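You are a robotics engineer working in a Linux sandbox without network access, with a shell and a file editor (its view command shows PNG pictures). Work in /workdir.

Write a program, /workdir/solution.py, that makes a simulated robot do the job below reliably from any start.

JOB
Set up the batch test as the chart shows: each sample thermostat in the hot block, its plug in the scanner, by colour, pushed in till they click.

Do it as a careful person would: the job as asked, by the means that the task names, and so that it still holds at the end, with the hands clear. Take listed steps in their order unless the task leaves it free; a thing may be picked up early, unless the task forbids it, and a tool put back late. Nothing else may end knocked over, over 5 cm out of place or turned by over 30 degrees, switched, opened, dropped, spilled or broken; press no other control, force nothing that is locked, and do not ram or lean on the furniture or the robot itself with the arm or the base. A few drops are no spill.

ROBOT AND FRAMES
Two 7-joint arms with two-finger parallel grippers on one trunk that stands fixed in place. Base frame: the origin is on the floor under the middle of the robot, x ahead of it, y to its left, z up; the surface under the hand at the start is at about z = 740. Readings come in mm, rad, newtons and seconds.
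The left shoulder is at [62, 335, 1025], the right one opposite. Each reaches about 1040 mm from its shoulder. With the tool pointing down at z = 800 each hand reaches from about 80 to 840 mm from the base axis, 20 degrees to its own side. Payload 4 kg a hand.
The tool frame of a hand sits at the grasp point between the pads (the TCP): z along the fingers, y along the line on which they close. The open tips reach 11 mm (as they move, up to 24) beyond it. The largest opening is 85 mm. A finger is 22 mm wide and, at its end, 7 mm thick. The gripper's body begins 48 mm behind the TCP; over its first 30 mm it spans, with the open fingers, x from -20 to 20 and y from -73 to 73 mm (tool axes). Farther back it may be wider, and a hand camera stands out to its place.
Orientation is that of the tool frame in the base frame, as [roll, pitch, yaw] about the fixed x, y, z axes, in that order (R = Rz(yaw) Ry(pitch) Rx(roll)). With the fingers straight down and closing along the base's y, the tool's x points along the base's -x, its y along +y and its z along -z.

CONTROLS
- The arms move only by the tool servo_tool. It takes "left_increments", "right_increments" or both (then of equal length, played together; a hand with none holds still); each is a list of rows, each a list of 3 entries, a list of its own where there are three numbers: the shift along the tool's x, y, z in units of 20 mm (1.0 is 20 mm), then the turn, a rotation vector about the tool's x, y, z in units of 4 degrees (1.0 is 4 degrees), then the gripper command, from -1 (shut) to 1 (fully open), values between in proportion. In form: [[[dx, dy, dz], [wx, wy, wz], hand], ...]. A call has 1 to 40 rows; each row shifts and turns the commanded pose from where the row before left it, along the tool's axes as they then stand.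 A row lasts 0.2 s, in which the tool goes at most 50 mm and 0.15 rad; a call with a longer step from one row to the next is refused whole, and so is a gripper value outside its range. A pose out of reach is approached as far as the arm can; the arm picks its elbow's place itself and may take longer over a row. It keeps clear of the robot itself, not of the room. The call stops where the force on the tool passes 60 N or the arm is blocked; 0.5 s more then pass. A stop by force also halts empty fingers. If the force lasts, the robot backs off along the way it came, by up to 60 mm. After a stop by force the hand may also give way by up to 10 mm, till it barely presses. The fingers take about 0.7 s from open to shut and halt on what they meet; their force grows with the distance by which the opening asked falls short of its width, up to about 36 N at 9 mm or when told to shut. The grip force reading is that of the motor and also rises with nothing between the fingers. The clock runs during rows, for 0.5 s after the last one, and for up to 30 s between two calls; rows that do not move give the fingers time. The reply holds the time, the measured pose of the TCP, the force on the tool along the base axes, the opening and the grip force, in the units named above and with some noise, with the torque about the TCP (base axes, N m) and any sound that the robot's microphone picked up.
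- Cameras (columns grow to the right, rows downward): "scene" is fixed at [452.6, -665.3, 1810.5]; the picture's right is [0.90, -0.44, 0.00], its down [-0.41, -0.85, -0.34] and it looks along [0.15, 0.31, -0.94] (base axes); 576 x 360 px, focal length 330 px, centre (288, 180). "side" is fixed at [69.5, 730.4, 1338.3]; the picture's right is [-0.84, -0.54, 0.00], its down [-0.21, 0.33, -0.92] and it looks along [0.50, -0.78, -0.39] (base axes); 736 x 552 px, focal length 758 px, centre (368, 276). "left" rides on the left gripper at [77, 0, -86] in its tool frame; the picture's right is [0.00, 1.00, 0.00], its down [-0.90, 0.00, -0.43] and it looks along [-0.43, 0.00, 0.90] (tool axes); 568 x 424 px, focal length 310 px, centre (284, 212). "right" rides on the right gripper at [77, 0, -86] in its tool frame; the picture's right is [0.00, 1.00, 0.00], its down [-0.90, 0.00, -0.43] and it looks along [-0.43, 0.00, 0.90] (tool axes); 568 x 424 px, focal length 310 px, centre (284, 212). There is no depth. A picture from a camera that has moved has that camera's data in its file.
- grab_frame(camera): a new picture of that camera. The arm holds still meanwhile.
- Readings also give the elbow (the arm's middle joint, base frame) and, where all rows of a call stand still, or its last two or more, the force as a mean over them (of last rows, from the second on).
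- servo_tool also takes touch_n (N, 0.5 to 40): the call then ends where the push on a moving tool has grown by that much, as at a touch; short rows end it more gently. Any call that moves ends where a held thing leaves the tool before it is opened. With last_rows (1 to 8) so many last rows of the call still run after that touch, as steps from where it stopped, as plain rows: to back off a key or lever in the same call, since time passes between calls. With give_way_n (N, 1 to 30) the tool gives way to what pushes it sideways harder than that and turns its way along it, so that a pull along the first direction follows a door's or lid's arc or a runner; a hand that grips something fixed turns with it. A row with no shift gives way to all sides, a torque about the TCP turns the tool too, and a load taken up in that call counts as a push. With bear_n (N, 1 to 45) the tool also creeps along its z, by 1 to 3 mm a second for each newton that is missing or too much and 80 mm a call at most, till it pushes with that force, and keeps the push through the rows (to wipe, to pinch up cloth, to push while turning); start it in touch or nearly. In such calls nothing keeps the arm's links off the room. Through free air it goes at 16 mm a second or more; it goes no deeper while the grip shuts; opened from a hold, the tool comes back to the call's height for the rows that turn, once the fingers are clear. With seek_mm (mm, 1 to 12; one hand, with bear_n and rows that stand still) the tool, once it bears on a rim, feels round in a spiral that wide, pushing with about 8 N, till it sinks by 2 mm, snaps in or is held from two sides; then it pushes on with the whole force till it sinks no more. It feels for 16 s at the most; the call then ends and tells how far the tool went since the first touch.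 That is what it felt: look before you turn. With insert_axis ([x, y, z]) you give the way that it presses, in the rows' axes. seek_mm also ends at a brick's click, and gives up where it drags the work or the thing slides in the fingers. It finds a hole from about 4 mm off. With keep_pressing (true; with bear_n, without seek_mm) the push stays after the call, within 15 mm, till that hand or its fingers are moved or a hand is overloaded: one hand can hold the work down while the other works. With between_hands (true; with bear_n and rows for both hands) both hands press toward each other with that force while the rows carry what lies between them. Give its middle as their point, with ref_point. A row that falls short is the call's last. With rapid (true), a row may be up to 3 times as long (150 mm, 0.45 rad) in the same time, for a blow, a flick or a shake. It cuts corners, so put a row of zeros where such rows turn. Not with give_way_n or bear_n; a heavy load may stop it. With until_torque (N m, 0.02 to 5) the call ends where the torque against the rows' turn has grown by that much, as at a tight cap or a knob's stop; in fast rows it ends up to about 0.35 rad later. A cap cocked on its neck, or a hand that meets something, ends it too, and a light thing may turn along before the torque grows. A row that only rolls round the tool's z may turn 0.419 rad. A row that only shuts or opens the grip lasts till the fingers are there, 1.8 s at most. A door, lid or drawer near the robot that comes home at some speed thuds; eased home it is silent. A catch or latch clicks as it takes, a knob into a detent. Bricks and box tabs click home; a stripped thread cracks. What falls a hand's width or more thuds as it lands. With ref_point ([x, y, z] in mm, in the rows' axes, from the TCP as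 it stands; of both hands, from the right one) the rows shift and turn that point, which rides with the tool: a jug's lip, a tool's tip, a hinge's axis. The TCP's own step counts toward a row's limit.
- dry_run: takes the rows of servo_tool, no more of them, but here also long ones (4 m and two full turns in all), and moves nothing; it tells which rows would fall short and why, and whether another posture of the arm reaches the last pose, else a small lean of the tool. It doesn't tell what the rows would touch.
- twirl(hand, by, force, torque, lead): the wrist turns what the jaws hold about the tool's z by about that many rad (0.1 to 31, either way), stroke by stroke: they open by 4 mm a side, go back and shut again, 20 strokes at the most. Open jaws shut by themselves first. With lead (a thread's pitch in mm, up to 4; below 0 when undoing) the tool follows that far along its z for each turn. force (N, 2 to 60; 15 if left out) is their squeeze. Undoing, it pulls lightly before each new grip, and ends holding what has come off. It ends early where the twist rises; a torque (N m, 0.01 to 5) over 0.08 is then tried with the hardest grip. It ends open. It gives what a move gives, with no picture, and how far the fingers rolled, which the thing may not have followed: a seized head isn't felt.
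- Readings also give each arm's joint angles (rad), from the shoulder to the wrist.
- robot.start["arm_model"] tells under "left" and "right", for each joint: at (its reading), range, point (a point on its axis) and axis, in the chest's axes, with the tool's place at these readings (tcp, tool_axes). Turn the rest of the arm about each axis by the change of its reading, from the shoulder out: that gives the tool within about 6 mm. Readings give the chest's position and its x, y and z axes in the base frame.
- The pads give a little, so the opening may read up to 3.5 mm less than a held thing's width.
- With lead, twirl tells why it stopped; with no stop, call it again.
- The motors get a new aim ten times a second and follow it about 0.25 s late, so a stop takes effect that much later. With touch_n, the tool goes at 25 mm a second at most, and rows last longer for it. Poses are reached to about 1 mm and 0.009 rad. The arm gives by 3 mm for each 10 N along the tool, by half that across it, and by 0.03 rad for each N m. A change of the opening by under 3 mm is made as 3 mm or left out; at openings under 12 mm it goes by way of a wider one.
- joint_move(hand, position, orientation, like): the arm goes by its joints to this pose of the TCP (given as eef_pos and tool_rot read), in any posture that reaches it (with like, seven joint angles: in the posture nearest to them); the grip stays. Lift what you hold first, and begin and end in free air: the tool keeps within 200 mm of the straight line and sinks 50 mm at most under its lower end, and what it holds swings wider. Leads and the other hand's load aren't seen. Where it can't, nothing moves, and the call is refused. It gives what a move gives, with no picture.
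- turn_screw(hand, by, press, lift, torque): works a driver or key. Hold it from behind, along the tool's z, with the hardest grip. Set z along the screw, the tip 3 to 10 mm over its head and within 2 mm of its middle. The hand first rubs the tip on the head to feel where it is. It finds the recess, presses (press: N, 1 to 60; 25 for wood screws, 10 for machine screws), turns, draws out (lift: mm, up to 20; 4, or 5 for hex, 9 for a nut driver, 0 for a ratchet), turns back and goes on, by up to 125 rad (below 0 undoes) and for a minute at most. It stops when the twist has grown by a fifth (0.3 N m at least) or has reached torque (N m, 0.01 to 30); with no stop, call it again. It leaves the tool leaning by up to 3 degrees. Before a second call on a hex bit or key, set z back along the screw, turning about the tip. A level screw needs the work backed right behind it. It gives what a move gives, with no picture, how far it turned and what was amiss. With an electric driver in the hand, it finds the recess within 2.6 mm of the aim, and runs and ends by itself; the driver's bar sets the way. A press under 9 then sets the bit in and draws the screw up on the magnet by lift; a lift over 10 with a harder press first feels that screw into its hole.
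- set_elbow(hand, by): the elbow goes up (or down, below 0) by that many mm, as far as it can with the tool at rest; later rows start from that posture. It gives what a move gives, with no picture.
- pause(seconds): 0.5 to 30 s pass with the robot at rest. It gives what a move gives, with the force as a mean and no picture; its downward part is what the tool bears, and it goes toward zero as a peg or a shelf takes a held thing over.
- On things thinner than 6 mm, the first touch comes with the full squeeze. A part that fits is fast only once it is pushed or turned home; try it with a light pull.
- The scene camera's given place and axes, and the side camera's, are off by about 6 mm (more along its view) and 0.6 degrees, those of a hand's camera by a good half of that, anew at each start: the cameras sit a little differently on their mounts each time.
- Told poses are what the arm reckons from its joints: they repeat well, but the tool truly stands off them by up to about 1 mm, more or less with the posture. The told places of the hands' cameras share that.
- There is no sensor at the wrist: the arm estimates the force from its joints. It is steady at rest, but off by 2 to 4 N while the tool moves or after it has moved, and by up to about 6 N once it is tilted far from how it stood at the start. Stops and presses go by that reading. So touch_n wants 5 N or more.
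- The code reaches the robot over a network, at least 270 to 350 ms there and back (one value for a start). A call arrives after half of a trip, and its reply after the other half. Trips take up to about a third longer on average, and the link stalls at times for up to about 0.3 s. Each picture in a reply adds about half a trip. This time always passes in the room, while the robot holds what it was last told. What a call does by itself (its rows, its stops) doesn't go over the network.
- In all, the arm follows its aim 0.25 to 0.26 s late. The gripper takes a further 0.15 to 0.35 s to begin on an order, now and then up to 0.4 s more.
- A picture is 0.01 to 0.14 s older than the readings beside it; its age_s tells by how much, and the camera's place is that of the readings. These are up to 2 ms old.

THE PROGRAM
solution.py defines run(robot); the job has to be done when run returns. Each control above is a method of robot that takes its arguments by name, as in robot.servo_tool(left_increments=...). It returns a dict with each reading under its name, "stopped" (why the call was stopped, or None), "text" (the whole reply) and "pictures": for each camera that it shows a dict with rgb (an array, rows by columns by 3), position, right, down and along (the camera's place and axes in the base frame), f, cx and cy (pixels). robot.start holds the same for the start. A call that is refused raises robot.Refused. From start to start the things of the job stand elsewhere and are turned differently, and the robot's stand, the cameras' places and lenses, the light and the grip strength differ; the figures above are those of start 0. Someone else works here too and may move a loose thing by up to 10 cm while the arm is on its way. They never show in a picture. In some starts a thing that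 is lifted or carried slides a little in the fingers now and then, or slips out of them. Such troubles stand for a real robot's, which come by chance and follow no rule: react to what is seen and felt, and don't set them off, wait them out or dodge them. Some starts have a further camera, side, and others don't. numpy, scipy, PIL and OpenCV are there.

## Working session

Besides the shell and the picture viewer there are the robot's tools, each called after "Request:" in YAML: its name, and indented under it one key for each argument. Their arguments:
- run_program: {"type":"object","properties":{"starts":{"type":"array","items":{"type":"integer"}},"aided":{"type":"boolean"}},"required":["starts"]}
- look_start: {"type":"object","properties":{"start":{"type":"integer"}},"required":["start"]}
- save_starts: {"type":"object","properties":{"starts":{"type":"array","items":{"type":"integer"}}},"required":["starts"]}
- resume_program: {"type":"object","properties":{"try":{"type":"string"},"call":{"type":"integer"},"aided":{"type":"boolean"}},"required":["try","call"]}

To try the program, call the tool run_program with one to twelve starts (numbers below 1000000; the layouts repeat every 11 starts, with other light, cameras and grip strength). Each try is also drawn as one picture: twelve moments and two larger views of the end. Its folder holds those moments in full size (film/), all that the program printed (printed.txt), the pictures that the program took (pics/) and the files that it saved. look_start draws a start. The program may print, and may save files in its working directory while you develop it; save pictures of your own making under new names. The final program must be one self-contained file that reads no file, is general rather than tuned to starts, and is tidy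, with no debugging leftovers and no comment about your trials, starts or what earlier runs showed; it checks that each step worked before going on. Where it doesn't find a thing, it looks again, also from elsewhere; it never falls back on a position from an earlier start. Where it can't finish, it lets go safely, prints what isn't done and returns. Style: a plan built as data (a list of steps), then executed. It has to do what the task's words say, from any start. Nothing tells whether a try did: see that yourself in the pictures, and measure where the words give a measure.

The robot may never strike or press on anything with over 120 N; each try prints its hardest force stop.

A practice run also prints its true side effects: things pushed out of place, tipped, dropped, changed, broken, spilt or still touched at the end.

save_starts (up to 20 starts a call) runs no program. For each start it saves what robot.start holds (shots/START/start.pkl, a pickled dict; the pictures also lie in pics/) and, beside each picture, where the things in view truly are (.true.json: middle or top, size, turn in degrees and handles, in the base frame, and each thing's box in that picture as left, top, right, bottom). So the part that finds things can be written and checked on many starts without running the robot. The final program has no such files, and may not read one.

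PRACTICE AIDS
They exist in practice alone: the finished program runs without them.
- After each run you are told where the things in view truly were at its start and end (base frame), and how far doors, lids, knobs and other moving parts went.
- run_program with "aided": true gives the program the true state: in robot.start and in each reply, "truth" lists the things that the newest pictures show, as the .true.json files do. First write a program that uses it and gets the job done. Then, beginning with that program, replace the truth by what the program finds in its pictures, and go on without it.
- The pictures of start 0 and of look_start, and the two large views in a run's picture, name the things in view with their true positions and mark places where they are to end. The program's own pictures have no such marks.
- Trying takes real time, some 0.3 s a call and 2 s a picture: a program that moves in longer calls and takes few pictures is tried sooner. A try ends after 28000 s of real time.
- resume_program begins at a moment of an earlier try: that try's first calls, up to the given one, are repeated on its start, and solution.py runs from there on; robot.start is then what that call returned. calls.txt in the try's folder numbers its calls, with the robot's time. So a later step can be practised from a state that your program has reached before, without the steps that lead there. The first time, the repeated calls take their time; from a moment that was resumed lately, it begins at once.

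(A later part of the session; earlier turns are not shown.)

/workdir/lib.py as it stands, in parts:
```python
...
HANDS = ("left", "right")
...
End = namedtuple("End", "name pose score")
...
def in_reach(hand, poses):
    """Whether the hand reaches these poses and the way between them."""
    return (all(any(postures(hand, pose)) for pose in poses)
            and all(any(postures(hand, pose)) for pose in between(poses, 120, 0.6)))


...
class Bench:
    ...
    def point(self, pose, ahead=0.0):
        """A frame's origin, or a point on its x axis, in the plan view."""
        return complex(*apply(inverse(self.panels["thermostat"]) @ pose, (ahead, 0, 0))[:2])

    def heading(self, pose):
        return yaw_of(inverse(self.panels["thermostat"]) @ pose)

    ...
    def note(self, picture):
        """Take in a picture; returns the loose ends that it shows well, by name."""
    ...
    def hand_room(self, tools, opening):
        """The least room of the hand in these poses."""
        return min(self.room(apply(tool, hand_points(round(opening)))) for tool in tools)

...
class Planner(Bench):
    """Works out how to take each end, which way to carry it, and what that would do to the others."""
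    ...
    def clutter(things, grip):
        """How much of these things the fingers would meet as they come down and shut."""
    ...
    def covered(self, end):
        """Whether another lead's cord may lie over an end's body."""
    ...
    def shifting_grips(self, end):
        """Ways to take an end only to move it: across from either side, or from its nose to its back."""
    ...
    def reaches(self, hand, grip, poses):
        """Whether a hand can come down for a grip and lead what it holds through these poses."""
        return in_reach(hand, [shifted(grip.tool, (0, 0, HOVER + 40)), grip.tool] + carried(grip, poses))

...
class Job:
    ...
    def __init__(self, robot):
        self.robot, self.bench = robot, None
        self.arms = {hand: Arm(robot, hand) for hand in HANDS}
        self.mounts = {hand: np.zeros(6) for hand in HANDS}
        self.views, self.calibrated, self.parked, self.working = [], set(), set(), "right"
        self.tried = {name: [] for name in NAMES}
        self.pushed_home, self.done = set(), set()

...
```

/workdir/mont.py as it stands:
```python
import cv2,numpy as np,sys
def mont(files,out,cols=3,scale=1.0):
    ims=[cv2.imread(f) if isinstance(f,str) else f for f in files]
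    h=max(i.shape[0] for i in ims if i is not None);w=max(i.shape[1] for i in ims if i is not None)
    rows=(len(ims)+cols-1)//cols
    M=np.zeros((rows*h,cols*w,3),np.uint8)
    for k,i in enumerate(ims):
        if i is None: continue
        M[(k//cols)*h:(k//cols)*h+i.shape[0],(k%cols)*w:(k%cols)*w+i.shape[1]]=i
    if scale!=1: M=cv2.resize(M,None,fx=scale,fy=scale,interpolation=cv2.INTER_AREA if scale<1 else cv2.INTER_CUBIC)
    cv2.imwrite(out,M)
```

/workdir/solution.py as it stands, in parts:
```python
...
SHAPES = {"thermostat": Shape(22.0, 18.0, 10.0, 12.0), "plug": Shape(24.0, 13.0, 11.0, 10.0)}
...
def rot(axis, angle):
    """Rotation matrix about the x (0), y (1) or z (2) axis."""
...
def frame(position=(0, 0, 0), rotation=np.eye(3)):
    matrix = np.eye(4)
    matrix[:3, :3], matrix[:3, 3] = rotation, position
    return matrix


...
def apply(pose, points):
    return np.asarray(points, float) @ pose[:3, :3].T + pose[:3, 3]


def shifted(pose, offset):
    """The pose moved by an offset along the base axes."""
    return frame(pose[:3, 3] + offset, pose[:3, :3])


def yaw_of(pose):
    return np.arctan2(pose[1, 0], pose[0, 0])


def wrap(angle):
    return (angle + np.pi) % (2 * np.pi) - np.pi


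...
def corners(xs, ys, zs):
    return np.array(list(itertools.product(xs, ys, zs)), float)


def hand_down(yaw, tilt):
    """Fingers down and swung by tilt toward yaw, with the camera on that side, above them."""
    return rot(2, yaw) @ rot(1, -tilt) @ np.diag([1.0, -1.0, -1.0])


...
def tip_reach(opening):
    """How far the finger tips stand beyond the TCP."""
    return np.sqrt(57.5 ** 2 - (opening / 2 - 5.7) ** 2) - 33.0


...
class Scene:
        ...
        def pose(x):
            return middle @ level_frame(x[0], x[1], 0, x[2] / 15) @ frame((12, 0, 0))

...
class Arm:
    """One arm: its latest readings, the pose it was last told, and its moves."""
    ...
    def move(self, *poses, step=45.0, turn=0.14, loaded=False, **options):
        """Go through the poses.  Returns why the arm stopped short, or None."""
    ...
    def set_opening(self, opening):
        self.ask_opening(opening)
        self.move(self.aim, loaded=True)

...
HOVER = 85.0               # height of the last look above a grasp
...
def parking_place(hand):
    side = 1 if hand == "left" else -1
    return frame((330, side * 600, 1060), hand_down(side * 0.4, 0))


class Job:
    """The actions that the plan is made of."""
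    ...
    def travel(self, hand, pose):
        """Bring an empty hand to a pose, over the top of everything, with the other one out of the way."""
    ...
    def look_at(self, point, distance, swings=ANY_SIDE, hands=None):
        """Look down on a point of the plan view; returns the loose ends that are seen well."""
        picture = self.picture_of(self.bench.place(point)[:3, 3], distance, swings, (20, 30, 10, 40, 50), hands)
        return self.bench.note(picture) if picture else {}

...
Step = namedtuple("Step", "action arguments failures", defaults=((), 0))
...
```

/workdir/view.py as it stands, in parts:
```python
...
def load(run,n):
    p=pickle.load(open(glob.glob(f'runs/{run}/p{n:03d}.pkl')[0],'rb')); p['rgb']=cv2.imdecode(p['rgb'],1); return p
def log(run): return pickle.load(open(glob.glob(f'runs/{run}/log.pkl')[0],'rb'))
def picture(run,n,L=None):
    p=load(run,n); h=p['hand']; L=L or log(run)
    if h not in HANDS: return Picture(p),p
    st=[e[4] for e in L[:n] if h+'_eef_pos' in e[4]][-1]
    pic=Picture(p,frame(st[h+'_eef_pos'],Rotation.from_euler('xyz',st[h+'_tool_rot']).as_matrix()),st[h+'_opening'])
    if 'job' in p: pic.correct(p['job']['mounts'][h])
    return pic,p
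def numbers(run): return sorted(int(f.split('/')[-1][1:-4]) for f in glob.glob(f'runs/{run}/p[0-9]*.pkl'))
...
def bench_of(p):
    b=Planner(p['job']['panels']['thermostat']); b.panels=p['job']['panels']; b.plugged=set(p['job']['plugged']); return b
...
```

```bash
cd /workdir && ls && cat build.sh dev_tail.py st.sh dl.sh t12.py view.py && ls tries* runs* 2>/dev/null | head -50
```

```text
base.py
build.sh
cal0.pkl
dev_tail.py
dl.sh
ed.py
geo.py
lg.py
lib.py
lib_v1.py
mont.py
pics
planview.py
runs
shots
solution.py
src
src_v1
st.sh
start0
t1.py
t10.py
t11.py
t12.py
t13.py
t14.py
t15.py
t2.py
t3.py
t4.py
t5.py
t6.py
t7.py
t8.py
t9.py
v
view.py
x_len.py
x_peek.py
x_pinch.py
x_slide.py
#!/bin/sh
cd /workdir && cat src/p*.py > lib.py
if [ "$1" = final ]; then grep -v '# dev$' lib.py > solution.py; else cat lib.py dev_tail.py $1 > solution.py; fi


# ============================================================================= development only
import pickle as _pickle, sys as _sys, traceback as _traceback
_plain_run = run


class _Logged:
    def __init__(self, robot):
        self._robot, self.start, self.Refused, self.n, self.pics, self.log = robot, robot.start, robot.Refused, 0, 0, []

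    def __getattr__(self, name):
        def call(**k):
            reply = getattr(self._robot, name)(**k)
            self.n += 1
            names, f = [], _sys._getframe(1)
            while f and f.f_code.co_name != "run":
                names.append(f.f_code.co_name); f = f.f_back
            self.log.append((self.n, name, names[::-1], k, {a: b for a, b in reply.items() if a not in ("pictures", "text")}))
            hand = k.get("hand") or k.get("camera") or ("left" if "left_increments" in k else "right")
            if name == "dry_run":
                if "every row" not in reply["text"]:
                    print("   .%d dry_run" % self.n, names[1], reply["text"][:260])
            elif name == "grab_frame":
                self.pics += 1
                pic = dict(reply["pictures"][k["camera"]]); pic["state"] = self.log[-1][4]; pic["names"] = names; pic["hand"] = hand
                job = _JOB[0]
                if job.bench is not None:
                    pic["job"] = dict(panels=job.bench.panels, mounts=job.mounts, plugged=set(job.bench.plugged), ends={a: tuple(b) for a, b in job.bench.ends.items()})
                pic["rgb"] = cv2.imencode(".png", np.asarray(pic["rgb"]))[1]
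                _pickle.dump(pic, open("p%03d.pkl" % self.n, "wb"))
                print("   .%d picture" % self.n, hand, "/".join(names[::-1][:4]), reply.get("time"))
            elif reply.get("stopped") or reply.get("heard") or name == "joint_move" or "pick_up" in names[:3] and "set_opening" in names:
                print("   .%d" % self.n, name, hand, "/".join(names[::-1]), reply.get("time"), reply.get(hand + "_eef_pos"), reply.get(hand + "_opening"),
                      reply.get(hand + "_joint angles") if name == "joint_move" else reply.get(hand + "_wrist_force"), str(reply.get("stopped"))[:150], reply.get("heard"))
            return reply
        return call


_JOB = []
_plain_init = Job.__init__


def _init(self, robot):
    _JOB[:] = [self]
    _plain_init(self, robot)


Job.__init__ = _init


def run(robot):
    np.set_printoptions(suppress=True, linewidth=200)
    logged = _Logged(robot)
    out, _sys.stdout = _sys.stdout, open("dev.txt", "w", buffering=1)
    try:
        _plain_run(logged)
    except Exception:
        print("CRASH", _traceback.format_exc())
    finally:
        _sys.stdout.close()
        _sys.stdout = out
        _pickle.dump(logged.log, open("log.pkl", "wb"))
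        text = open("dev.txt").read()
        lines = [line[:110] for line in text.split("\n") if line and line[0] not in " ."]
        print("\n".join(lines[-8:]), text[text.find("CRASH"):][-500:] if "CRASH" in text else "")
#!/bin/sh
# moves that were not plain, and troubles
for r in "$@"; do echo "== $r"; ./dl.sh $r 150 | grep -v "^ depths\|^ marks\|^ order\|pick_up\|in hand\|relaid None\|twelve\|opening \(27\|32\) cost [0-3]\.[0-9] route 0" | sed 's/ plan / /; s/right/R/; s/left/L/; s/heading/hd/; s/take_home/home/; s/opening/op/; s/ z [0-9]*$//; s/ home \(.*route [0-9.]*\).*/ home \1/' | uniq -c | sed 's/^ *1 //'; done
#!/bin/sh
# compact log
grep -v '^   push\| picture \|^ order Step(action=.plug_in\|snap$\|dry_run fly\|joint_move\|^ calibration' runs/$1/dev.txt | sed "s/('\([a-z]\)[a-z]*', '\([tp]\)[a-z]*')/\1\2/g; s/Step(action=//; s/arguments=//; s/; the commanded pose is now the measured one//; s/  */ /g" | cut -c1-${2:-170}
"""simulate the planner on the surveyed layouts"""
from view import *
import time
def saved(i):
    panels,ends,cells=pickle.load(open(f'v/bench{i}.pkl','rb')); b=Planner(panels['thermostat']); b.panels=panels; b.ends={k:End(*v) for k,v in ends.items()}; b.cells=cells; return b
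def text(b,m):
    name=m.name
    s='%s%s:%s%.0f'%(name[0][0],name[1][0],m.hand[0].upper(),np.degrees(np.arccos(-m.grip.tool[2,2])))
    if name in b.ends:
        sw=np.degrees(wrap(yaw_of(m.grip.tool)-yaw_of(b.ends[name].pose))); s+=('' if abs(sw)<1 else 'sw%.0f'%sw)
    s+='(%.0f,%.1f)'%(m.grip.cost,m.route.cost)
    return s if m.action=='take_home' else '[%s %s]'%(m.action.upper(),s)
def show(b,m): return plan(b,0.6,[(m.name[0],m.route.chain)],text(b,m),[[b.point(m.grip.held)]+[b.point(p) for p in m.route.poses]])
if __name__=='__main__':
  for i in [int(a) for a in sys.argv[1:] if a.isdigit()] or range(11):
    b=saved(i); hands=['right','left']; t0=time.time(); out=[]; todo=list(COLOURS); ims=[]
    while todo:
        c=min(todo,key=b.untimeliness); todo.remove(c)
        T={k:[] for k in KINDS}
        for k in KINDS*2:
            m=b.next_move((c,k),hands,T[k])
            if m and m.action=='draw':
                T[k].append('draw'); hands.sort(key=lambda h:h!=m.hand); ims.append(show(b,m)); out.append(text(b,m)); b.foresee((c,k),m.route.chain)
        for name in sorted([(c,k) for k in KINDS],key=lambda n:b.awkwardness(n,hands)):
          tried=T[name[1]]
          for _ in range(4):
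            m=b.next_move(name,hands,tried)
            if m is None: out.append('!!'+name[0][0]+name[1][0]); break
            tried.append(m.action); hands.sort(key=lambda h:h!=m.hand); ims.append(show(b,m)); out.append(text(b,m))
            if m.action=='take_home': b.plugged.add(name); del b.ends[name]
            b.foresee(name,m.route.chain)
            if m.action=='take_home': break
    print(i,'%.0fs'%(time.time()-t0),' '.join(out)); mont(ims,f'v/sim{i}.png',3)
"""view.py RUN n n n ... [--raw] [--crop] : montage of logged pictures with detections"""
from lib import *
import pickle,sys,glob
from mont import mont
np.set_printoptions(precision=1,suppress=True,linewidth=170)
def load(run,n):
    p=pickle.load(open(glob.glob(f'runs/{run}/p{n:03d}.pkl')[0],'rb')); p['rgb']=cv2.imdecode(p['rgb'],1); return p
def log(run): return pickle.load(open(glob.glob(f'runs/{run}/log.pkl')[0],'rb'))
def picture(run,n,L=None):
    p=load(run,n); h=p['hand']; L=L or log(run)
    if h not in HANDS: return Picture(p),p
    st=[e[4] for e in L[:n] if h+'_eef_pos' in e[4]][-1]
    pic=Picture(p,frame(st[h+'_eef_pos'],Rotation.from_euler('xyz',st[h+'_tool_rot']).as_matrix()),st[h+'_opening'])
    if 'job' in p: pic.correct(p['job']['mounts'][h])
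    return pic,p
def numbers(run): return sorted(int(f.split('/')[-1][1:-4]) for f in glob.glob(f'runs/{run}/p[0-9]*.pkl'))
def draw(pic,ends,sc=None):
    im=pic.rgb[...,::-1].astype(np.uint8).copy()
    for e in ends:
        s=SHAPES[e.name[1]]
        q=pic.project(apply(e.pose,[(-s.length,-s.width/2,s.height/2),(0,-s.width/2,s.height/2),(s.nose,0,0),(0,s.width/2,s.height/2),(-s.length,s.width/2,s.height/2)]))
        cv2.polylines(im,[(q*16).astype(np.int32)],True,(255,0,255),1,cv2.LINE_AA,4)
        cv2.putText(im,'%s%s %.2f'%(e.name[0][0],e.name[1][0],e.score),tuple((q[2]+[6,6]).astype(int)),0,.4,(0,255,255))
    return im
def bench_of(p):
    b=Planner(p['job']['panels']['thermostat']); b.panels=p['job']['panels']; b.plugged=set(p['job']['plugged']); return b
PAINT=np.array([(40,40,230),(30,130,250),(40,220,240),(60,200,40),(230,110,40),(255,255,255),(40,40,40),(95,110,95)],np.uint8)
def plan(b,scale=0.75,chains=(),text='',ways=()):
    """plan view: x up, y left"""
    im=PAINT[b.cells].transpose(1,0,2)[::-1,::-1].copy()
    k=2; im=cv2.resize(im,None,fx=k,fy=k,interpolation=cv2.INTER_NEAREST)
    def px(z):
        z=np.asarray(z); o=(PLAN_VIEW[-1,-1]-z)/CELL; return (np.stack([o.imag+.5,o.real+.5],-1)*k*16).astype(np.int32)
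    def line(z,c,closed=False,t=1): cv2.polylines(im,[px(z)],closed,tuple(int(v) for v in c),t,cv2.LINE_AA,4)
    for kind in KINDS:
        bx=BOXES[kind]; o=b.point(b.panels[kind]); line(o+np.array([-1j*bx.half_width,1j*bx.half_width,bx.depth+1j*bx.half_width,bx.depth-1j*bx.half_width]),(0,0,0),True,2)
    for name in NAMES:
        pose=b.pose_of(name)
        if pose is None: continue
        s=SHAPES[name[1]]; z=b.point(pose)+np.exp(1j*b.heading(pose))*np.array([-s.length-.5j*s.width,-.5j*s.width,s.nose,.5j*s.width,-s.length+.5j*s.width])
        cv2.fillPoly(im,[px(z)],tuple(int(v) for v in PAINT[COLOURS.index(name[0])]),cv2.LINE_AA,4); line(z,(0,0,0) if name[1]=='plug' else (200,200,200),True,2)
    for c,ch in chains:
        for q in px(ch): cv2.circle(im,tuple(int(v) for v in q),3*16,tuple(int(v) for v in PAINT[COLOURS.index(c)]),1,cv2.LINE_AA,4)
    for w in ways: line(w,(255,0,255),False,1)
    im=cv2.resize(im,None,fx=scale/2*1,fy=scale/2*1,interpolation=cv2.INTER_AREA)
    cv2.putText(im,text,(5,14),0,.45,(255,255,255)); return im
if __name__=='__main__':
    run=sys.argv[1]; out=[]; L=log(run)
    for n in [int(a) for a in sys.argv[2:] if a.isdigit()]:
        pic,p=picture(run,n,L)
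        if '--raw' in sys.argv: im=pic.rgb[...,::-1].astype(np.uint8).copy()
        else:
            b=bench_of(p); b.note(pic); im=draw(pic,b.ends.values())
        if '--crop' in sys.argv: im=cv2.resize(im[130:342,142:426],None,fx=2,fy=2,interpolation=cv2.INTER_CUBIC)
        cv2.putText(im,'%d %s'%(n,p['names'][1]),(5,15),0,.5,(255,255,255)); out.append(im)
    mont(out,'v/a.png',3 if len(out)!=4 else 2)
runs:
002_start0
003_start0
004_start0
006_start0
007_start0
007_start7
008_start12
008_start13
008_start16
008_start17
008_start20
008_start21
009_start3
009_start4
009_start8
010_start4
010_start8
011_start4
012_start4
013_start3
013_start8
014_start3
015_start3
016_start12
016_start4
017_start3
018_start3
019_start0
019_start1
019_start10
019_start2
019_start3
019_start4
019_start5
019_start6
019_start7
019_start8
019_start9
```

```bash
cd /workdir && ./st.sh 019_start3 019_start5 019_start7 | cut -c1-170; python -c "
import numpy as np
from view import *
print(numbers('019_start5'))"
```

```text
== 019_start3
 op R home (-59-402j) hd -70 tilt 15 op 30 cost 8.2 route 0.00
 wt R shift (54-431j) hd 95 tilt 35 op 50 cost 4.4 route 0.73 [52.-494.j]
 rt R draw (57+208j) hd -0 tilt 25 op 24 cost 1.0 route 5.17 [-175.+258.j]
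 pinched anew 1.3
 yt R home (36+231j) hd -12 tilt 45 op 32 cost 5.0 route 0.02
 .301 dry_run line_up R hand would fall short: row 1, 2 (row 1: joint 4 at its end (1 is at the shoulder); short by 50.0 mm and 0.105 rad; another
plug_in yellow thermostat: the R arm cannot get there: it found no way there; nothing moved
 yt R shift (30+232j) hd 68 tilt 25 op 50 cost 1.1 route 1.40 [57.+226.j]
 .312 servo_tool R plug_in/perform/shift/relay/move 494.7 [846.0, -256.2, 775.3] 34.0 [-0.9, 0.9, 2.3] stopped in row 4 (right hand): the force on
 rp R draw (-44+102j) hd 150 tilt 10 op 34 cost 4.2 route 4.62 [-175.+252.j]
      3 free red plug: no hand can get at it
      9 plug_in red plug: no hand can get at it
Not done: red plug
== 019_start5
 wt R draw (-102-394j) hd 62 tilt 10 op 24 cost 0.9 route 1.12 [-105.-494.j]
 yp R shift (117+193j) hd 99 tilt 12 op 50 cost 1.0 route 0.56 [117.+223.j]
 yp R draw (-111+111j) hd -90 tilt 10 op 24 cost 1.2 route 3.26 [-140.+11.j]
 yp R draw (-85+113j) hd 67 tilt 10 op 24 cost 1.0 route 4.31 [-140.+13.j]
 yp R draw (-64+51j) hd -21 tilt 10 op 29 cost 5.6 route 19.94 [-105.-49.j]
      9 plug_in yellow plug: no hand can get at it
Not done: yellow plug
== 019_start7
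 .205 dry_run line_up L hand would fall short: row 5, 6, 7 (row 5: joint 7 at its end (1 is at the shoulder); short by 254.0 mm and 0.349 rad; anot
 rp L home (-94+22j) hd 86 tilt 20 op 27 cost 6.0 route 0.00
 rp L home (-94+23j) hd 86 tilt 20 op 27 cost 8.2 route 0.00
 .277 servo_tool L plug_in/perform/home/put_down/move 454.7 [596.2, -28.7, 791.2] 13.2 [5.3, 13.3, 1.0] stopped in row 9 (left hand): the arm 
      2 plug_in red plug: carrying it: the hand fell short
 rp L shift (-107-120j) hd -50 tilt 12 op 50 cost 2.5 route 1.21 [-155.-46.j]
[3, 4, 7, 10, 13, 16, 19, 22, 25, 28, 31, 34, 37, 40, 49, 62, 65, 68, 77, 94, 97, 106, 122, 125, 134, 149, 152, 161, 174, 177, 180, 189, 204, 207, 210, 219, 233, 238, 253, 256, 265, 282, 285, 294, 309, 312, 315, 320, 335, 338, 341, 350, 365, 368, 371, 381, 397, 400, 403, 406, 409]
```

```bash
cd /workdir && ./dl.sh 019_start5 200 | tail -42; python view.py 019_start5 312 315 338 341 368 371 400 406 409
```

```text
 depths thermostat {'white': (0.25, 0.67)}
 order 'connect', ('yellow',), failures=0) [('y', 0.0), ('g', 0.05)]
 yt plan right take_home (109+236j) heading 11 tilt 20 opening 32 cost 0.0 route 0.00 [ 52.+241.j -120.+256.j -120. +21.j] z 130
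 in hand 0.25 0.57 18.1 [ 1.5 0.2 -1.9]
 marks 5 [282.943992 211.11922472]
 depths thermostat {'yellow': (-0.5, 0.44)}
 yp plan right shift (117+193j) heading 99 tilt 12 opening 50 cost 1.0 route 0.56 [117.+223.j] z 26
 yp plan right draw (-111+111j) heading -90 tilt 10 opening 24 cost 1.2 route 3.26 [-140.+11.j] z 18
 yp plan right draw (-85+113j) heading 67 tilt 10 opening 24 cost 1.0 route 4.31 [-140.+13.j] z 18
 relaid None 1.6 [ 1.1 1.5 -0.3]
 yp plan right draw (-64+51j) heading -21 tilt 10 opening 29 cost 5.6 route 19.94 [-105.-49.j] z 18
plug_in yellow plug: no hand can get at it
plug_in yellow plug: no hand can get at it
plug_in yellow plug: no hand can get at it
 order 'connect', ('green',), failures=0) [('g', 0.05)]
 gp plan right take_home (139-561j) heading -8 tilt 20 opening 27 cost 0.0 route 0.05 [ 85.-566.j -75.-581.j -73.-299.j] z 130
 in hand 0.0 0.43 12.7 [ 0.2 0.7 -1.2]
 marks 5 [283.6356068 211.121706 ]
 depths plug {'green': (0.0, 0.5)}
 gt plan right take_home (144-515j) heading -6 tilt 20 opening 32 cost 0.0 route 0.05 [ 90.-520.j -75.-535.j -75. -21.j] z 130
 gt plan right take_home (136-515j) heading -37 tilt 20 opening 32 cost 0.0 route 0.05 [ 83.-520.j -75.-535.j -75. -21.j] z 130
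 in hand -0.25 0.52 18.1 [ 0.9 -0.1 -0.9]
 marks 4 [283.08912927 210.39689846]
 depths thermostat {'green': (-0.75, 0.47)}
 order 'inspect', (), failures=0) []
 marks 5 [282.8648447 210.70151722]
 depths thermostat {'red': (-0.75, 0.53), 'orange': (-0.75, 0.44), 'yellow': (-0.75, 0.43), 'green': (-0.75, 0.44), 'blue': (-0.75, 0.48), 'white': (-0.5, 0.64)}
 marks 5 [283.6966519 211.16256921]
 depths plug {'red': (0.0, 0.43), 'orange': (-0.25, 0.41), 'yellow': (-10.0, -0.6), 'green': (-0.25, 0.48), 'blue': (-0.25, 0.38), 'white': (0.0, 0.51)}
plug_in yellow plug: no hand can get at it
plug_in yellow plug: no hand can get at it
plug_in yellow plug: no hand can get at it
 order 'inspect', (), failures=0) []
 marks 4 [283.05441986 210.87663268]
 depths thermostat {'red': (-0.75, 0.53), 'orange': (-0.5, 0.44), 'yellow': (-0.75, 0.44), 'green': (-0.25, 0.42), 'blue': (-0.75, 0.48), 'white': (-0.25, 0.64)}
 marks 5 [283.89958592 211.26607768]
 depths plug {'red': (0.0, 0.44), 'orange': (-0.5, 0.41), 'yellow': (-7.25, -0.6), 'green': (-0.25, 0.47), 'blue': (-0.25, 0.37), 'white': (0.0, 0.53)}
plug_in yellow plug: no hand can get at it
plug_in yellow plug: no hand can get at it
plug_in yellow plug: no hand can get at it
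 order 'stand_clear', (), failures=0) []
Not done: yellow plug
```

View /workdir/v/a.png

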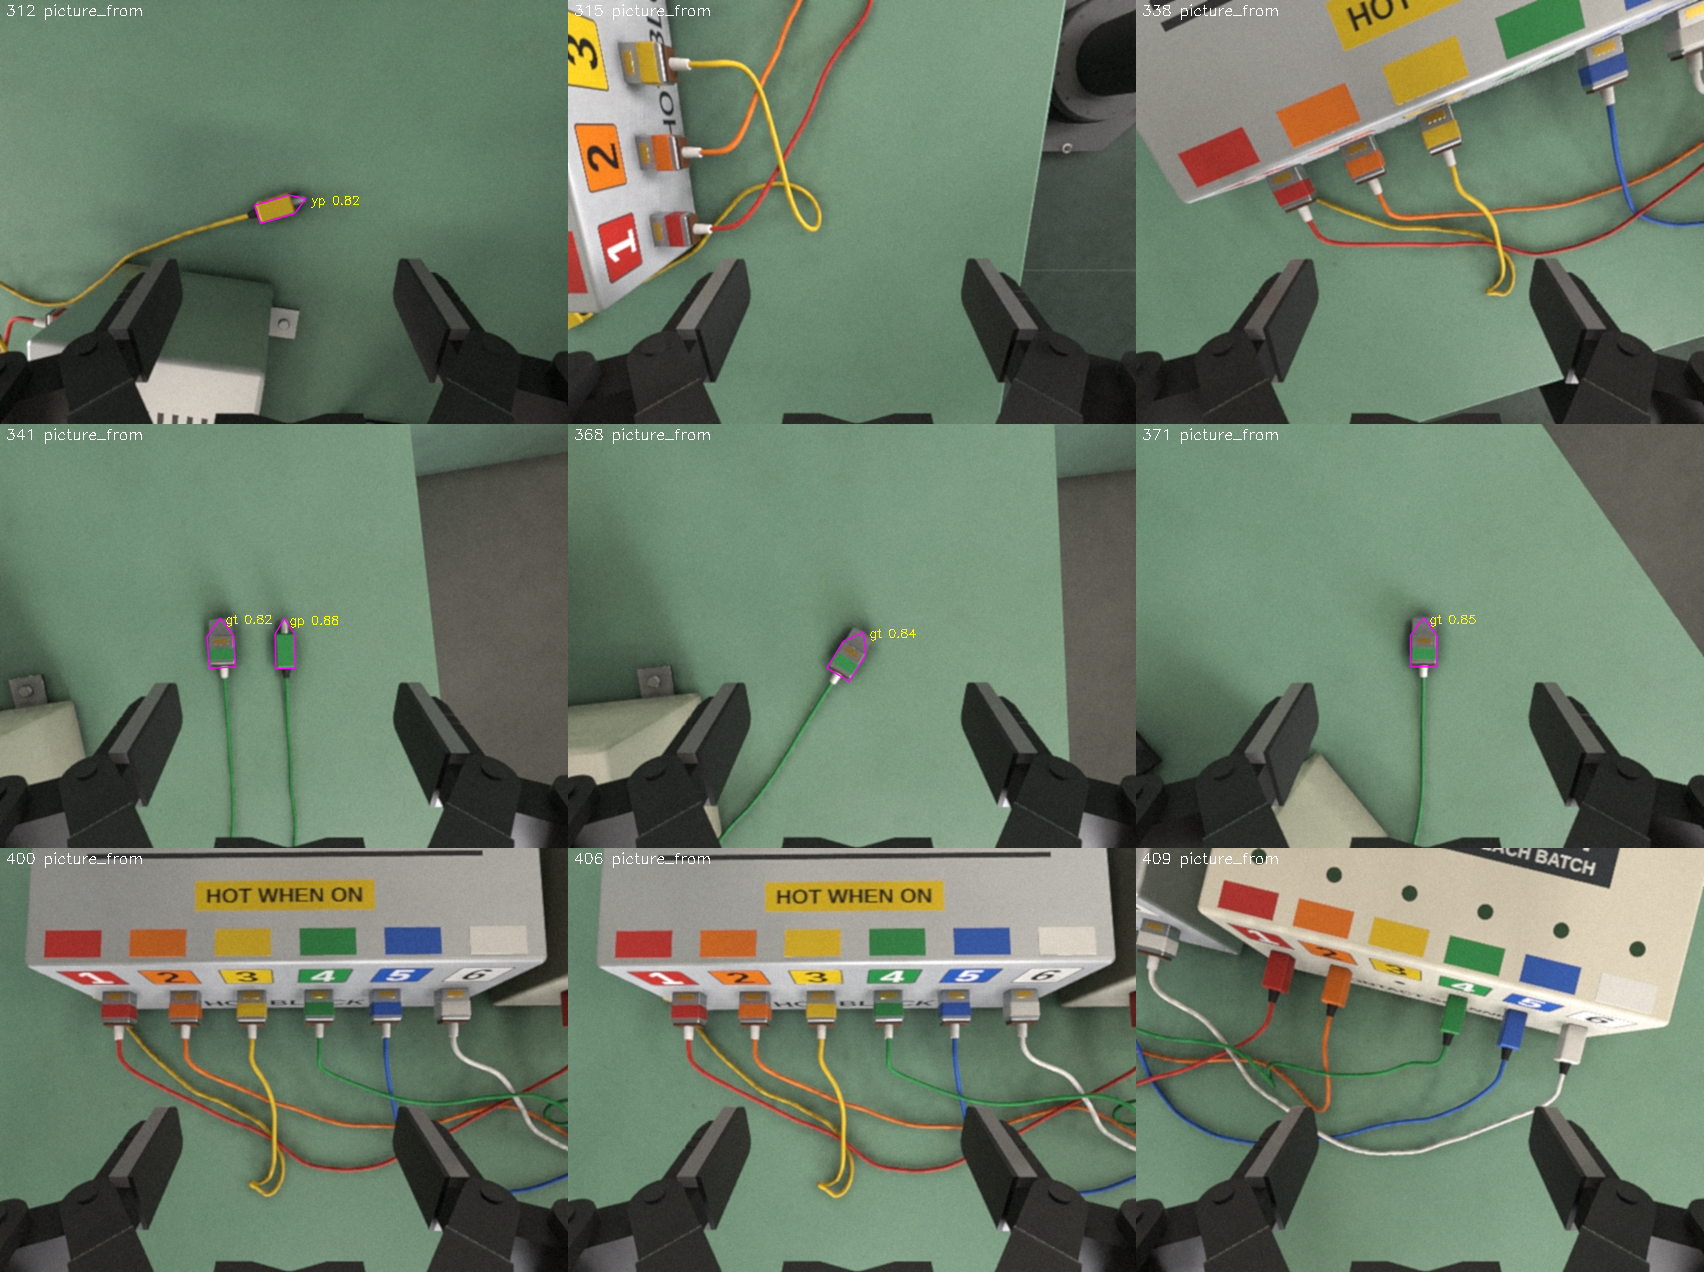

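```bash
cd /workdir && cat x_slide.py x_len.py; cat runs/019_start5/calls.txt | sed -n '305,345p' | cut -c1-150; cat runs/019_start5/printed.txt | tail -30 | cut -c1-200
```

```text
def _slide(self, name, heading, tilt, pull, force, hand, offset=0.0, turn=0.0):
    b = self.bench
    self.look_at(b.point(b.ends[name].pose), 220, (heading + np.pi / 2 * np.sign(-heading), 0), [hand])
    end = b.ends[name].pose
    shape = SHAPES[name[1]]
    held = b.place(b.point(end, -11), shape.height, heading)
    tool = fingers_at(held, 11 if tilt == 0 else 22 * np.cos(tilt) + offset, 0, tilt, 0)
    print("X", name, np.round(b.point(end), 1), round(np.degrees(b.heading(end))), "room", round(b.hand_room([tool], 0), 1))
    arm = self.travel(hand, shifted(tool, (0, 0, HOVER)))
    arm.set_opening(0)
    arm.move(shifted(tool, (0, 0, 8)), step=15)
    st = arm.move(shifted(tool, (0, 0, -3)), step=2, touch_n=5)
    print("  touch", st, np.round(arm.pose[:3, 3] - tool[:3, 3], 1), arm.force)
    off = b.panels["thermostat"][:3, :2] @ (pull.real, pull.imag)
    goal = shifted(held @ level_frame(0, 0, 0, turn), off) @ inverse(held) @ arm.aim
    st = arm.move(goal, step=5, turn=0.06, loaded=True, bear_n=force)
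    print("  slid", st, np.round(arm.pose[:3, 3] - goal[:3, 3], 1), arm.force)
    arm.aim = arm.pose
    arm.picture()
    arm.move(shifted(arm.aim, (0, 0, 60)), step=15)
    was = b.point(end, -11)
    self.look_at(was + pull, 220, hands=[hand])
    if name in b.ends:
        print("X  moved", np.round(b.point(b.ends[name].pose, -11) - was, 1), "wanted", pull, "turned", round(np.degrees(wrap(yaw_of(b.ends[name].pose) - yaw_of(end)))), "score", round(b.ends[name].score, 2))


def _trial(self):
    self.look_at(-70 - 530j, 300)
    self.look_at(70 - 480j, 300)
    r = np.radians
    _slide(self, ("white", "plug"), r(90), r(0), -50j, 5, "right")
    _slide(self, ("white", "thermostat"), r(90), r(10), -50j, 5, "right", 3)
    _slide(self, ("green", "plug"), r(90), r(10), -50j, 5, "right", 3)
    _slide(self, ("green", "thermostat"), r(0), r(20), -60 + 0j, 5, "right", 0, r(30))
    _slide(self, ("green", "plug"), r(90), r(25), -40 - 30j, 8, "right", 4)


Job.trial = _trial
def make_plan():
    return [Step("find_boxes"), Step("trial", (), 2)]

def _len(self, name, swing, tilt, pull, front, hand, turn=0.0, rise=0.8):
    b = self.bench
    self.look_at(b.point(b.ends[name].pose), 220, (0, -0.6), [hand])
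    end = b.ends[name].pose
    shape = SHAPES[name[1]]
    held = end @ level_frame(-10.5, 0, 0, swing)
    tool = fingers_at(held, front, rise - shape.height / 2, tilt, 42)
    print("X", name, np.round(b.point(end), 1), round(np.degrees(b.heading(end))), "room", round(b.hand_room([tool], 60), 1))
    arm = self.travel(hand, shifted(tool, (0, 0, HOVER)))
    self.shut_on(arm, Grip(0, tool, 60, held))
    arm.picture()
    op = arm.opening
    off = b.panels["thermostat"][:3, :2] @ (pull.real, pull.imag)
    goal = shifted(held @ level_frame(0, 0, 0, turn), off) @ inverse(held) @ arm.aim
    st = arm.move(shifted(arm.aim, (0, 0, 12)), shifted(goal, (0, 0, 12)), shifted(goal, (0, 0, 1.5)), step=12)
    arm.picture()
    print("  carried", st, op, arm.opening, arm.force)
    op2 = arm.opening
    self.let_go(arm, 56)
    was = b.point(end, -10.5)
    self.look_at(was + pull, 220, hands=[hand])
    if name in b.ends:
        print("X  moved", op, op2, np.round(b.point(b.ends[name].pose, -10.5) - was, 1), "wanted", pull, "turned", round(np.degrees(wrap(yaw_of(b.ends[name].pose) - yaw_of(end)))), "score", round(b.ends[name].score, 2))


def _trial(self):
    self.look_at(-70 - 530j, 300)
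    self.look_at(70 - 480j, 300)
    r = np.radians
    _len(self, ("white", "plug"), r(90), r(12), -70j, 4, "right")
    _len(self, ("white", "thermostat"), r(90), r(12), -60j, 4, "right", r(-20))
    _len(self, ("green", "plug"), r(90), r(25), -30j, 8, "right")
    _len(self, ("green", "thermostat"), r(90), r(25), -30j, 8, "right", r(30))
    _len(self, ("blue", "plug"), r(90), r(15), -30 + 0j, 11, "right", r(30))
    _len(self, ("orange", "plug"), r(75), r(15), -30 + 0j, 6, "right", r(30))


Job.trial = _trial
def make_plan():
    return [Step("find_boxes"), Step("trial", (), 2)]
305 455.4 s servo_tool
306 457.4 s servo_tool
307 457.7 s dry_run
308 459.4 s servo_tool
309 459.7 s grab_frame
310 460.9 s dry_run
311 465.7 s servo_tool
312 466.0 s grab_frame
313 467.9 s dry_run
314 474.6 s servo_tool
315 474.9 s grab_frame
316 476.1 s dry_run
317 477.3 s servo_tool
318 486.0 s joint_move
319 487.3 s servo_tool
320 487.6 s grab_frame
321 488.2 s dry_run
322 488.5 s dry_run
323 490.3 s servo_tool
324 492.1 s servo_tool
325 493.9 s servo_tool
326 495.0 s servo_tool
327 496.0 s servo_tool
328 497.6 s servo_tool
329 503.7 s servo_tool
330 505.3 s servo_tool
331 506.7 s servo_tool
332 508.5 s servo_tool
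333 508.8 s dry_run
334 511.8 s servo_tool
335 512.1 s grab_frame
336 514.0 s dry_run
337 516.2 s servo_tool
338 516.5 s grab_frame
339 521.6 s dry_run
340 526.5 s servo_tool
341 526.8 s grab_frame
342 527.5 s dry_run
343 527.8 s dry_run
344 529.4 s servo_tool
345 531.2 s servo_tool
plug_in yellow plug: no hand can get at it
plug_in yellow plug: no hand can get at it
plug_in yellow plug: no hand can get at it
plug_in yellow plug: no hand can get at it
plug_in yellow plug: no hand can get at it
plug_in yellow plug: no hand can get at it
plug_in yellow plug: no hand can get at it
Not done: yellow plug 
```

```bash
cd /workdir && grep -h "^X\|slid\|touch" runs/014_start3/dev.txt runs/015_start3/dev.txt runs/016_start4/dev.txt runs/017_start3/dev.txt runs/018_start3/dev.txt | cut -c1-170; python view.py 019_start5 320 335; ls runs/019_start5 | grep -v "^p[0-9]"
```

```text
calls.txt
dev.txt
film
film.png
log.pkl
pics
printed.txt
solution.pygrep: runs/014_start3/dev.txt: No such file or directory
grep: runs/015_start3/dev.txt: No such file or directory
grep: runs/016_start4/dev.txt: No such file or directory
grep: runs/017_start3/dev.txt: No such file or directory
grep: runs/018_start3/dev.txt: No such file or directory
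```

View /workdir/v/a.png

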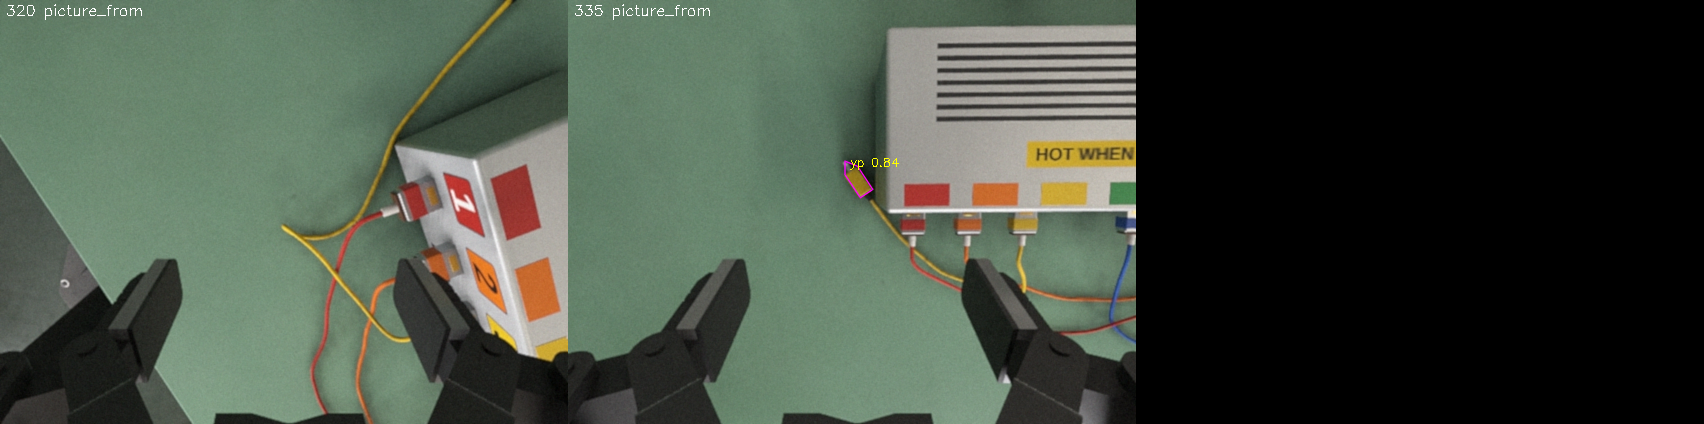

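```bash
cd /workdir && for r in 011_start4 012_start4 014_start3 015_start3 016_start4 017_start3 018_start3; do echo == $r; grep -h "^X\|slid\|touch\|carried" runs/$r/printed.txt runs/$r/dev.txt 2>/dev/null | cut -c1-170 | head -16; done
```

```text
== 011_start4
X  moved (1.9-23j) wanted (-0-50j) turned -7 score 0.93
X ('green', 'plug') (-3-578.9j) 9 room 90.2
X  moved (0.9-43.5j) wanted (-0-50j) turned -3 score 0.92
X ('green', 'thermostat') (-10.6-535.5j) 10 room 85.2
X  moved (-18.3+0.3j) wanted (-60+0j) turned 11 score 0.88
X ('green', 'plug') (-2.2-623.6j) 3 room 167.3
X  moved (-25.3+8.5j) wanted (-40-30j) turned 15 score 0.93
   .34 picture right _trial/_slide/look_at/picture_of None
X ('white', 'plug') (58.9-479.6j) -1 room 13.2
   .37 joint_move right _trial/_slide/travel/fly/swing_to 67.0 [721.9, -325.0, 890.0] 85.2 [0.002, 0.991, -0.009, 0.759, 0.005, 1.388, 1.562] None None
  touch None [-0.2 -0.4 -0.3] [-1.1  0.1  3. ]
  slid None [ 0.4 -0.4  0.7] [-0.6 -0.6  0.4]
   .43 picture right _trial/_slide/picture None
   .47 picture right _trial/_slide/look_at/picture_of None
X  moved (2.4-25.7j) wanted (-0-50j) turned -3 score 0.9
   .50 picture right _trial/_slide/look_at/picture_of None
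== 012_start4
X  moved 24.0 24.0 (0.5-28.1j) wanted (-0-30j) turned 0 score 0.93
X ('green', 'thermostat') (-21.1-536.1j) 19 room 99.4
X  moved 34.0 34.0 (-3.2-16.1j) wanted (-0-30j) turned 5 score 0.88
X ('blue', 'plug') (-133.4-375.6j) -102 room 61.0
X  moved 34.0 34.0 (-32.6+6.4j) wanted (-30+0j) turned 28 score 0.9
X ('orange', 'plug') (-62.5-378.9j) -87 room 24.1
X  moved 0.0 0.0 (20.5-12j) wanted (-30+0j) turned 56 score 0.91
X ('white', 'plug') (58.2-479.6j) -1 room 23.8
  carried None 32.8 32.8 [-0.4 -0.9  1.2]
X  moved 32.8 32.8 (-4.8-71.3j) wanted (-0-70j) turned -5 score 0.92
X ('white', 'thermostat') (57.7-435.5j) 1 room 15.7
  carried None 34.0 34.0 [-0.2 -0.4  2. ]
X  moved 34.0 34.0 (-8-56j) wanted (-0-60j) turned -19 score 0.95
X ('green', 'plug') (-4.1-578.7j) 9 room 133.9
  carried None 24.0 24.0 [-1.2  1.1  2. ]
X  moved 24.0 24.0 (0.5-28.1j) wanted (-0-30j) turned 0 score 0.93
== 014_start3
== 015_start3
== 016_start4
== 017_start3
touch 1309
== 018_start3
```

```bash
cd /workdir && cat > replay.py <<'EOF'
"""rebuild the bench of a run at a picture"""
from view import *
def replay(run,upto,last=14):
    L=log(run); ns=[n for n in numbers(run) if n<=upto]; b=None
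    for n in ns:
        pic,p=picture(run,n,L)
        if 'job' not in p or 'calibrate' in p['names'] or 'carry' in p['names']: continue
        if b is None: b=bench_of(p)
        b.panels=p['job']['panels']; b.plugged=set(p['job']['plugged']); b.ends={k:End(*v) for k,v in p['job']['ends'].items()}
        b.note(pic)
    return b
EOF
cat > t16.py <<'EOF'
from replay import *
import os
for run,n,name in (('019_start5',312,('yellow','plug')),('019_start5',338,('yellow','plug')),('019_start3',379,('red','plug'))):
    f=f'v/state_{run}_{n}.pkl'
    if not os.path.exists(f):
        b=replay(run,n); pickle.dump((b.panels,{k:tuple(v) for k,v in b.ends.items()},b.cells,b.plugged,b.beneath),open(f,'wb'))
    panels,ends,cells,plugged,beneath=pickle.load(open(f,'rb')); b=Planner(panels['thermostat']); b.panels=panels; b.ends={k:End(*v) for k,v in ends.items()}; b.cells=cells; b.plugged=plugged; b.beneath=beneath
    e=b.ends[name]; print(run,n,np.round(b.point(e.pose)),np.degrees(b.heading(e.pose)).round(),'covered',b.covered(e))
    b.ranked=lambda grips,things:[g._replace(cost=(g.cost,b.clutter(things,g))) for g in grips]
    for g in b.shifting_grips(e):
        r=b.hand_room([g.tool],g.opening)
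        if r>0: print('  hd %.0f tilt %.0f op %.0f room %.1f'%(np.degrees(b.heading(g.tool)),np.degrees(np.arccos(-g.tool[2,2])),g.opening,r),np.round(g.cost,1),[b.reaches(h,g,[]) for h in HANDS],[in_reach(h,[g.tool]) for h in HANDS])
EOF
python t16.py
```

```text
019_start5 312 (112+194j) 25.0 covered False
  hd -155 tilt 12 op 27 room 19.0 [0.5 0. ] [False, False] [False, False]
  hd -155 tilt 12 op 21 room 20.9 [2. 0.] [False, False] [False, False]
  hd -155 tilt 25 op 27 room 29.3 [1. 0.] [False, False] [False, False]
  hd -155 tilt 25 op 21 room 30.7 [2.5 0. ] [False, False] [False, False]
  hd -155 tilt 35 op 27 room 33.5 [1.4 0. ] [False, False] [False, False]
  hd -155 tilt 35 op 21 room 36.1 [2.9 0. ] [False, False] [False, False]
  hd -155 tilt 45 op 27 room 33.5 [1.8 0. ] [False, False] [False, False]
  hd -155 tilt 45 op 21 room 36.1 [3.3 0. ] [False, False] [False, False]
  hd -155 tilt 55 op 27 room 33.4 [2.2 0. ] [False, False] [False, False]
  hd -155 tilt 55 op 21 room 36.0 [3.7 0. ] [False, False] [False, False]
  hd 115 tilt 12 op 50 room 4.3 [0.5 0. ] [False, False] [False, True]
  hd 115 tilt 12 op 50 room 1.0 [1. 0.] [False, False] [False, True]
  hd -65 tilt 12 op 50 room 18.4 [0.5 0. ] [False, False] [False, False]
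  hd -65 tilt 12 op 50 room 20.5 [1. 0.] [False, False] [False, False]
  hd -65 tilt 25 op 50 room 39.2 [1.1 0. ] [False, False] [False, False]
  hd -65 tilt 35 op 50 room 39.9 [1.4 0. ] [False, False] [False, False]
019_start5 338 (29+152j) 33.0 covered False
019_start3 379 (126+149j) -20.0 covered False
  hd -110 tilt 12 op 50 room 6.9 [0.5 0. ] [False, False] [False, False]
  hd -110 tilt 12 op 50 room 9.1 [1. 0.] [False, False] [False, False]
  hd -110 tilt 25 op 50 room 17.0 [1.1 0. ] [False, False] [False, False]
  hd -110 tilt 35 op 50 room 22.0 [1.4 0. ] [False, False] [False, False]
```

```bash
cd /workdir && cat > mkstate.py <<'EOF'
"""mkstate.py RUN N : x_state.py rebuilds the job as it stood at picture N (for resume_program)"""
from replay import *
import base64,zlib
run,n=sys.argv[1],int(sys.argv[2]); b=replay(run,n); p=load(run,n)
def plain(a): return np.asarray(a).tolist()
state=dict(panels={k:plain(v) for k,v in b.panels.items()},mounts={k:plain(v) for k,v in p['job']['mounts'].items()},plugged=sorted(b.plugged),
           ends={k:(plain(v.pose),float(v.score)) for k,v in b.ends.items()},beneath=b.beneath,cells=base64.b64encode(zlib.compress(b.cells.astype(np.int8).tobytes())).decode(),hand=p['hand'])
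open('x_state.py','w').write('''
import base64 as _b64, zlib as _zlib
_STATE = %r


def _restore(self):
    s = _STATE
    b = self.bench = Planner(np.array(s["panels"]["thermostat"]))
    b.panels = {k: np.array(v) for k, v in s["panels"].items()}
    b.plugged = set(s["plugged"]); b.beneath = s["beneath"]
    b.ends = {k: End(k, np.array(v[0]), v[1]) for k, v in s["ends"].items()}
    b.cells = np.frombuffer(_zlib.decompress(_b64.b64decode(s["cells"])), np.int8).reshape(b.cells.shape).astype(int)
    self.mounts = {k: np.array(v) for k, v in s["mounts"].items()}
    self.calibrated = {k for k, v in self.mounts.items() if v.any()}
    self.pushed_home, self.done = set(b.plugged), set(b.plugged)
    self.working = s["hand"]; self.parked = set(HANDS) - {s["hand"]}


Job.restore = _restore
_plain_arm_init = Arm.__init__


def _arm_init(self, robot, hand):
    self.pose = parking_place(hand); self.force = np.zeros(3); self.opening = 85
    _plain_arm_init(self, robot, hand)


Arm.__init__ = _arm_init
''' % state)
print(sorted(b.plugged),{k:np.round(b.point(e.pose)) for k,e in b.ends.items()})
EOF
python mkstate.py 019_start5 338
cat > x_slide.py <<'EOF'


def _tips(b, top):
    for tilt, yaw, spin in itertools.product((0, 15, 30, 45), range(0, 360, 45), range(0, 360, 90)):
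        rotation = hand_down(yaw_of(b.panels["thermostat"]) + np.radians(yaw), np.radians(tilt)) @ rot(2, np.radians(spin))
        tips = corners((-11, 11), (-7.5, 7.5), (tip_reach(0),)) @ rotation.T
        yield (tilt, yaw, spin), frame(top - tips[tips[:, 2] < tips[:, 2].min() + 0.5].mean(0), rotation)


def _slide(self, name, pull, depth, tilts, hand="right", spins=(0, 90, 180, 270)):
    b = self.bench
    self.look_at(b.point(b.ends[name].pose), 220, hands=[hand])
    end = b.ends[name].pose
    shape = SHAPES[name[1]]
    off = b.panels["thermostat"][:3, :2] @ (pull.real, pull.imag)
    ok = [(how, tool) for how, tool in _tips(b, apply(end, (-10, 0, shape.height / 2))) if how[0] in tilts and how[2] in spins and b.hand_room([tool], 0) > 3
          and in_reach(hand, [shifted(tool, (0, 0, HOVER + 40)), tool, shifted(tool, off)])]
    print("X", name, np.round(b.point(end), 1), round(np.degrees(b.heading(end))), len(ok), [how for how, _ in ok][:6])
    if not ok:
        return
    how, tool = ok[0]
    arm = self.travel(hand, shifted(tool, (0, 0, HOVER)))
    arm.set_opening(0)
    arm.move(shifted(tool, (0, 0, 8)), step=15)
    st = arm.move(shifted(tool, (0, 0, -depth)), step=2, loaded=True)
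    print("  touch", how, st, np.round(arm.pose[:3, 3] - tool[:3, 3], 1), arm.force)
    goal = shifted(arm.aim, off)
    for k in (0.5, 0.5):
        st = arm.move(shifted(arm.aim, k * off), step=5, loaded=True)
        print("  slid", st, np.round(arm.pose[:3, 3] - arm.aim[:3, 3], 1), arm.force)
    arm.aim = arm.pose
    arm.move(shifted(arm.aim, (0, 0, 60)), step=15)
    was = b.point(end, -11)
    self.look_at(was + pull, 220, hands=[hand])
    if name in b.ends:
        print("X  moved", np.round(b.point(b.ends[name].pose, -11) - was, 1), "wanted", pull, "turned", round(np.degrees(wrap(yaw_of(b.ends[name].pose) - yaw_of(end)))), "score", round(b.ends[name].score, 2))


def _trial(self):
    yp, gp, gt = ("yellow", "plug"), ("green", "plug"), ("green", "thermostat")
    _slide(self, yp, -20 + 50j, 2, (0, 15, 30, 45))
    _slide(self, yp, -40 + 0j, 2, (30,), spins=(90, 270))
    _slide(self, gp, -50j, 2, (0,))
    _slide(self, gt, -40j, 2, (0,))
    _slide(self, gp, -30j - 30, 3.5, (30,))
    _slide(self, gt, -30j - 30, 3.5, (30,))
    _slide(self, gp, 40j, 1, (45,), spins=(90, 270))
    _slide(self, gt, -40 + 0j, 1, (45,))


Job.trial = _trial
def make_plan():
    return [Step("restore"), Step("trial", (), 2)]
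EOF
cat x_state.py x_slide.py > x_all.py; cp solution.py v/solution_v3.py; ./build.sh x_all.py
```

```text
[('blue', 'plug'), ('blue', 'thermostat'), ('orange', 'plug'), ('orange', 'thermostat'), ('red', 'plug'), ('red', 'thermostat'), ('white', 'plug'), ('white', 'thermostat'), ('yellow', 'thermostat')] {('green', 'plug'): np.complex128(139-561j), ('green', 'thermostat'): np.complex128(144-516j), ('yellow', 'plug'): np.complex128(29+152j)}
```

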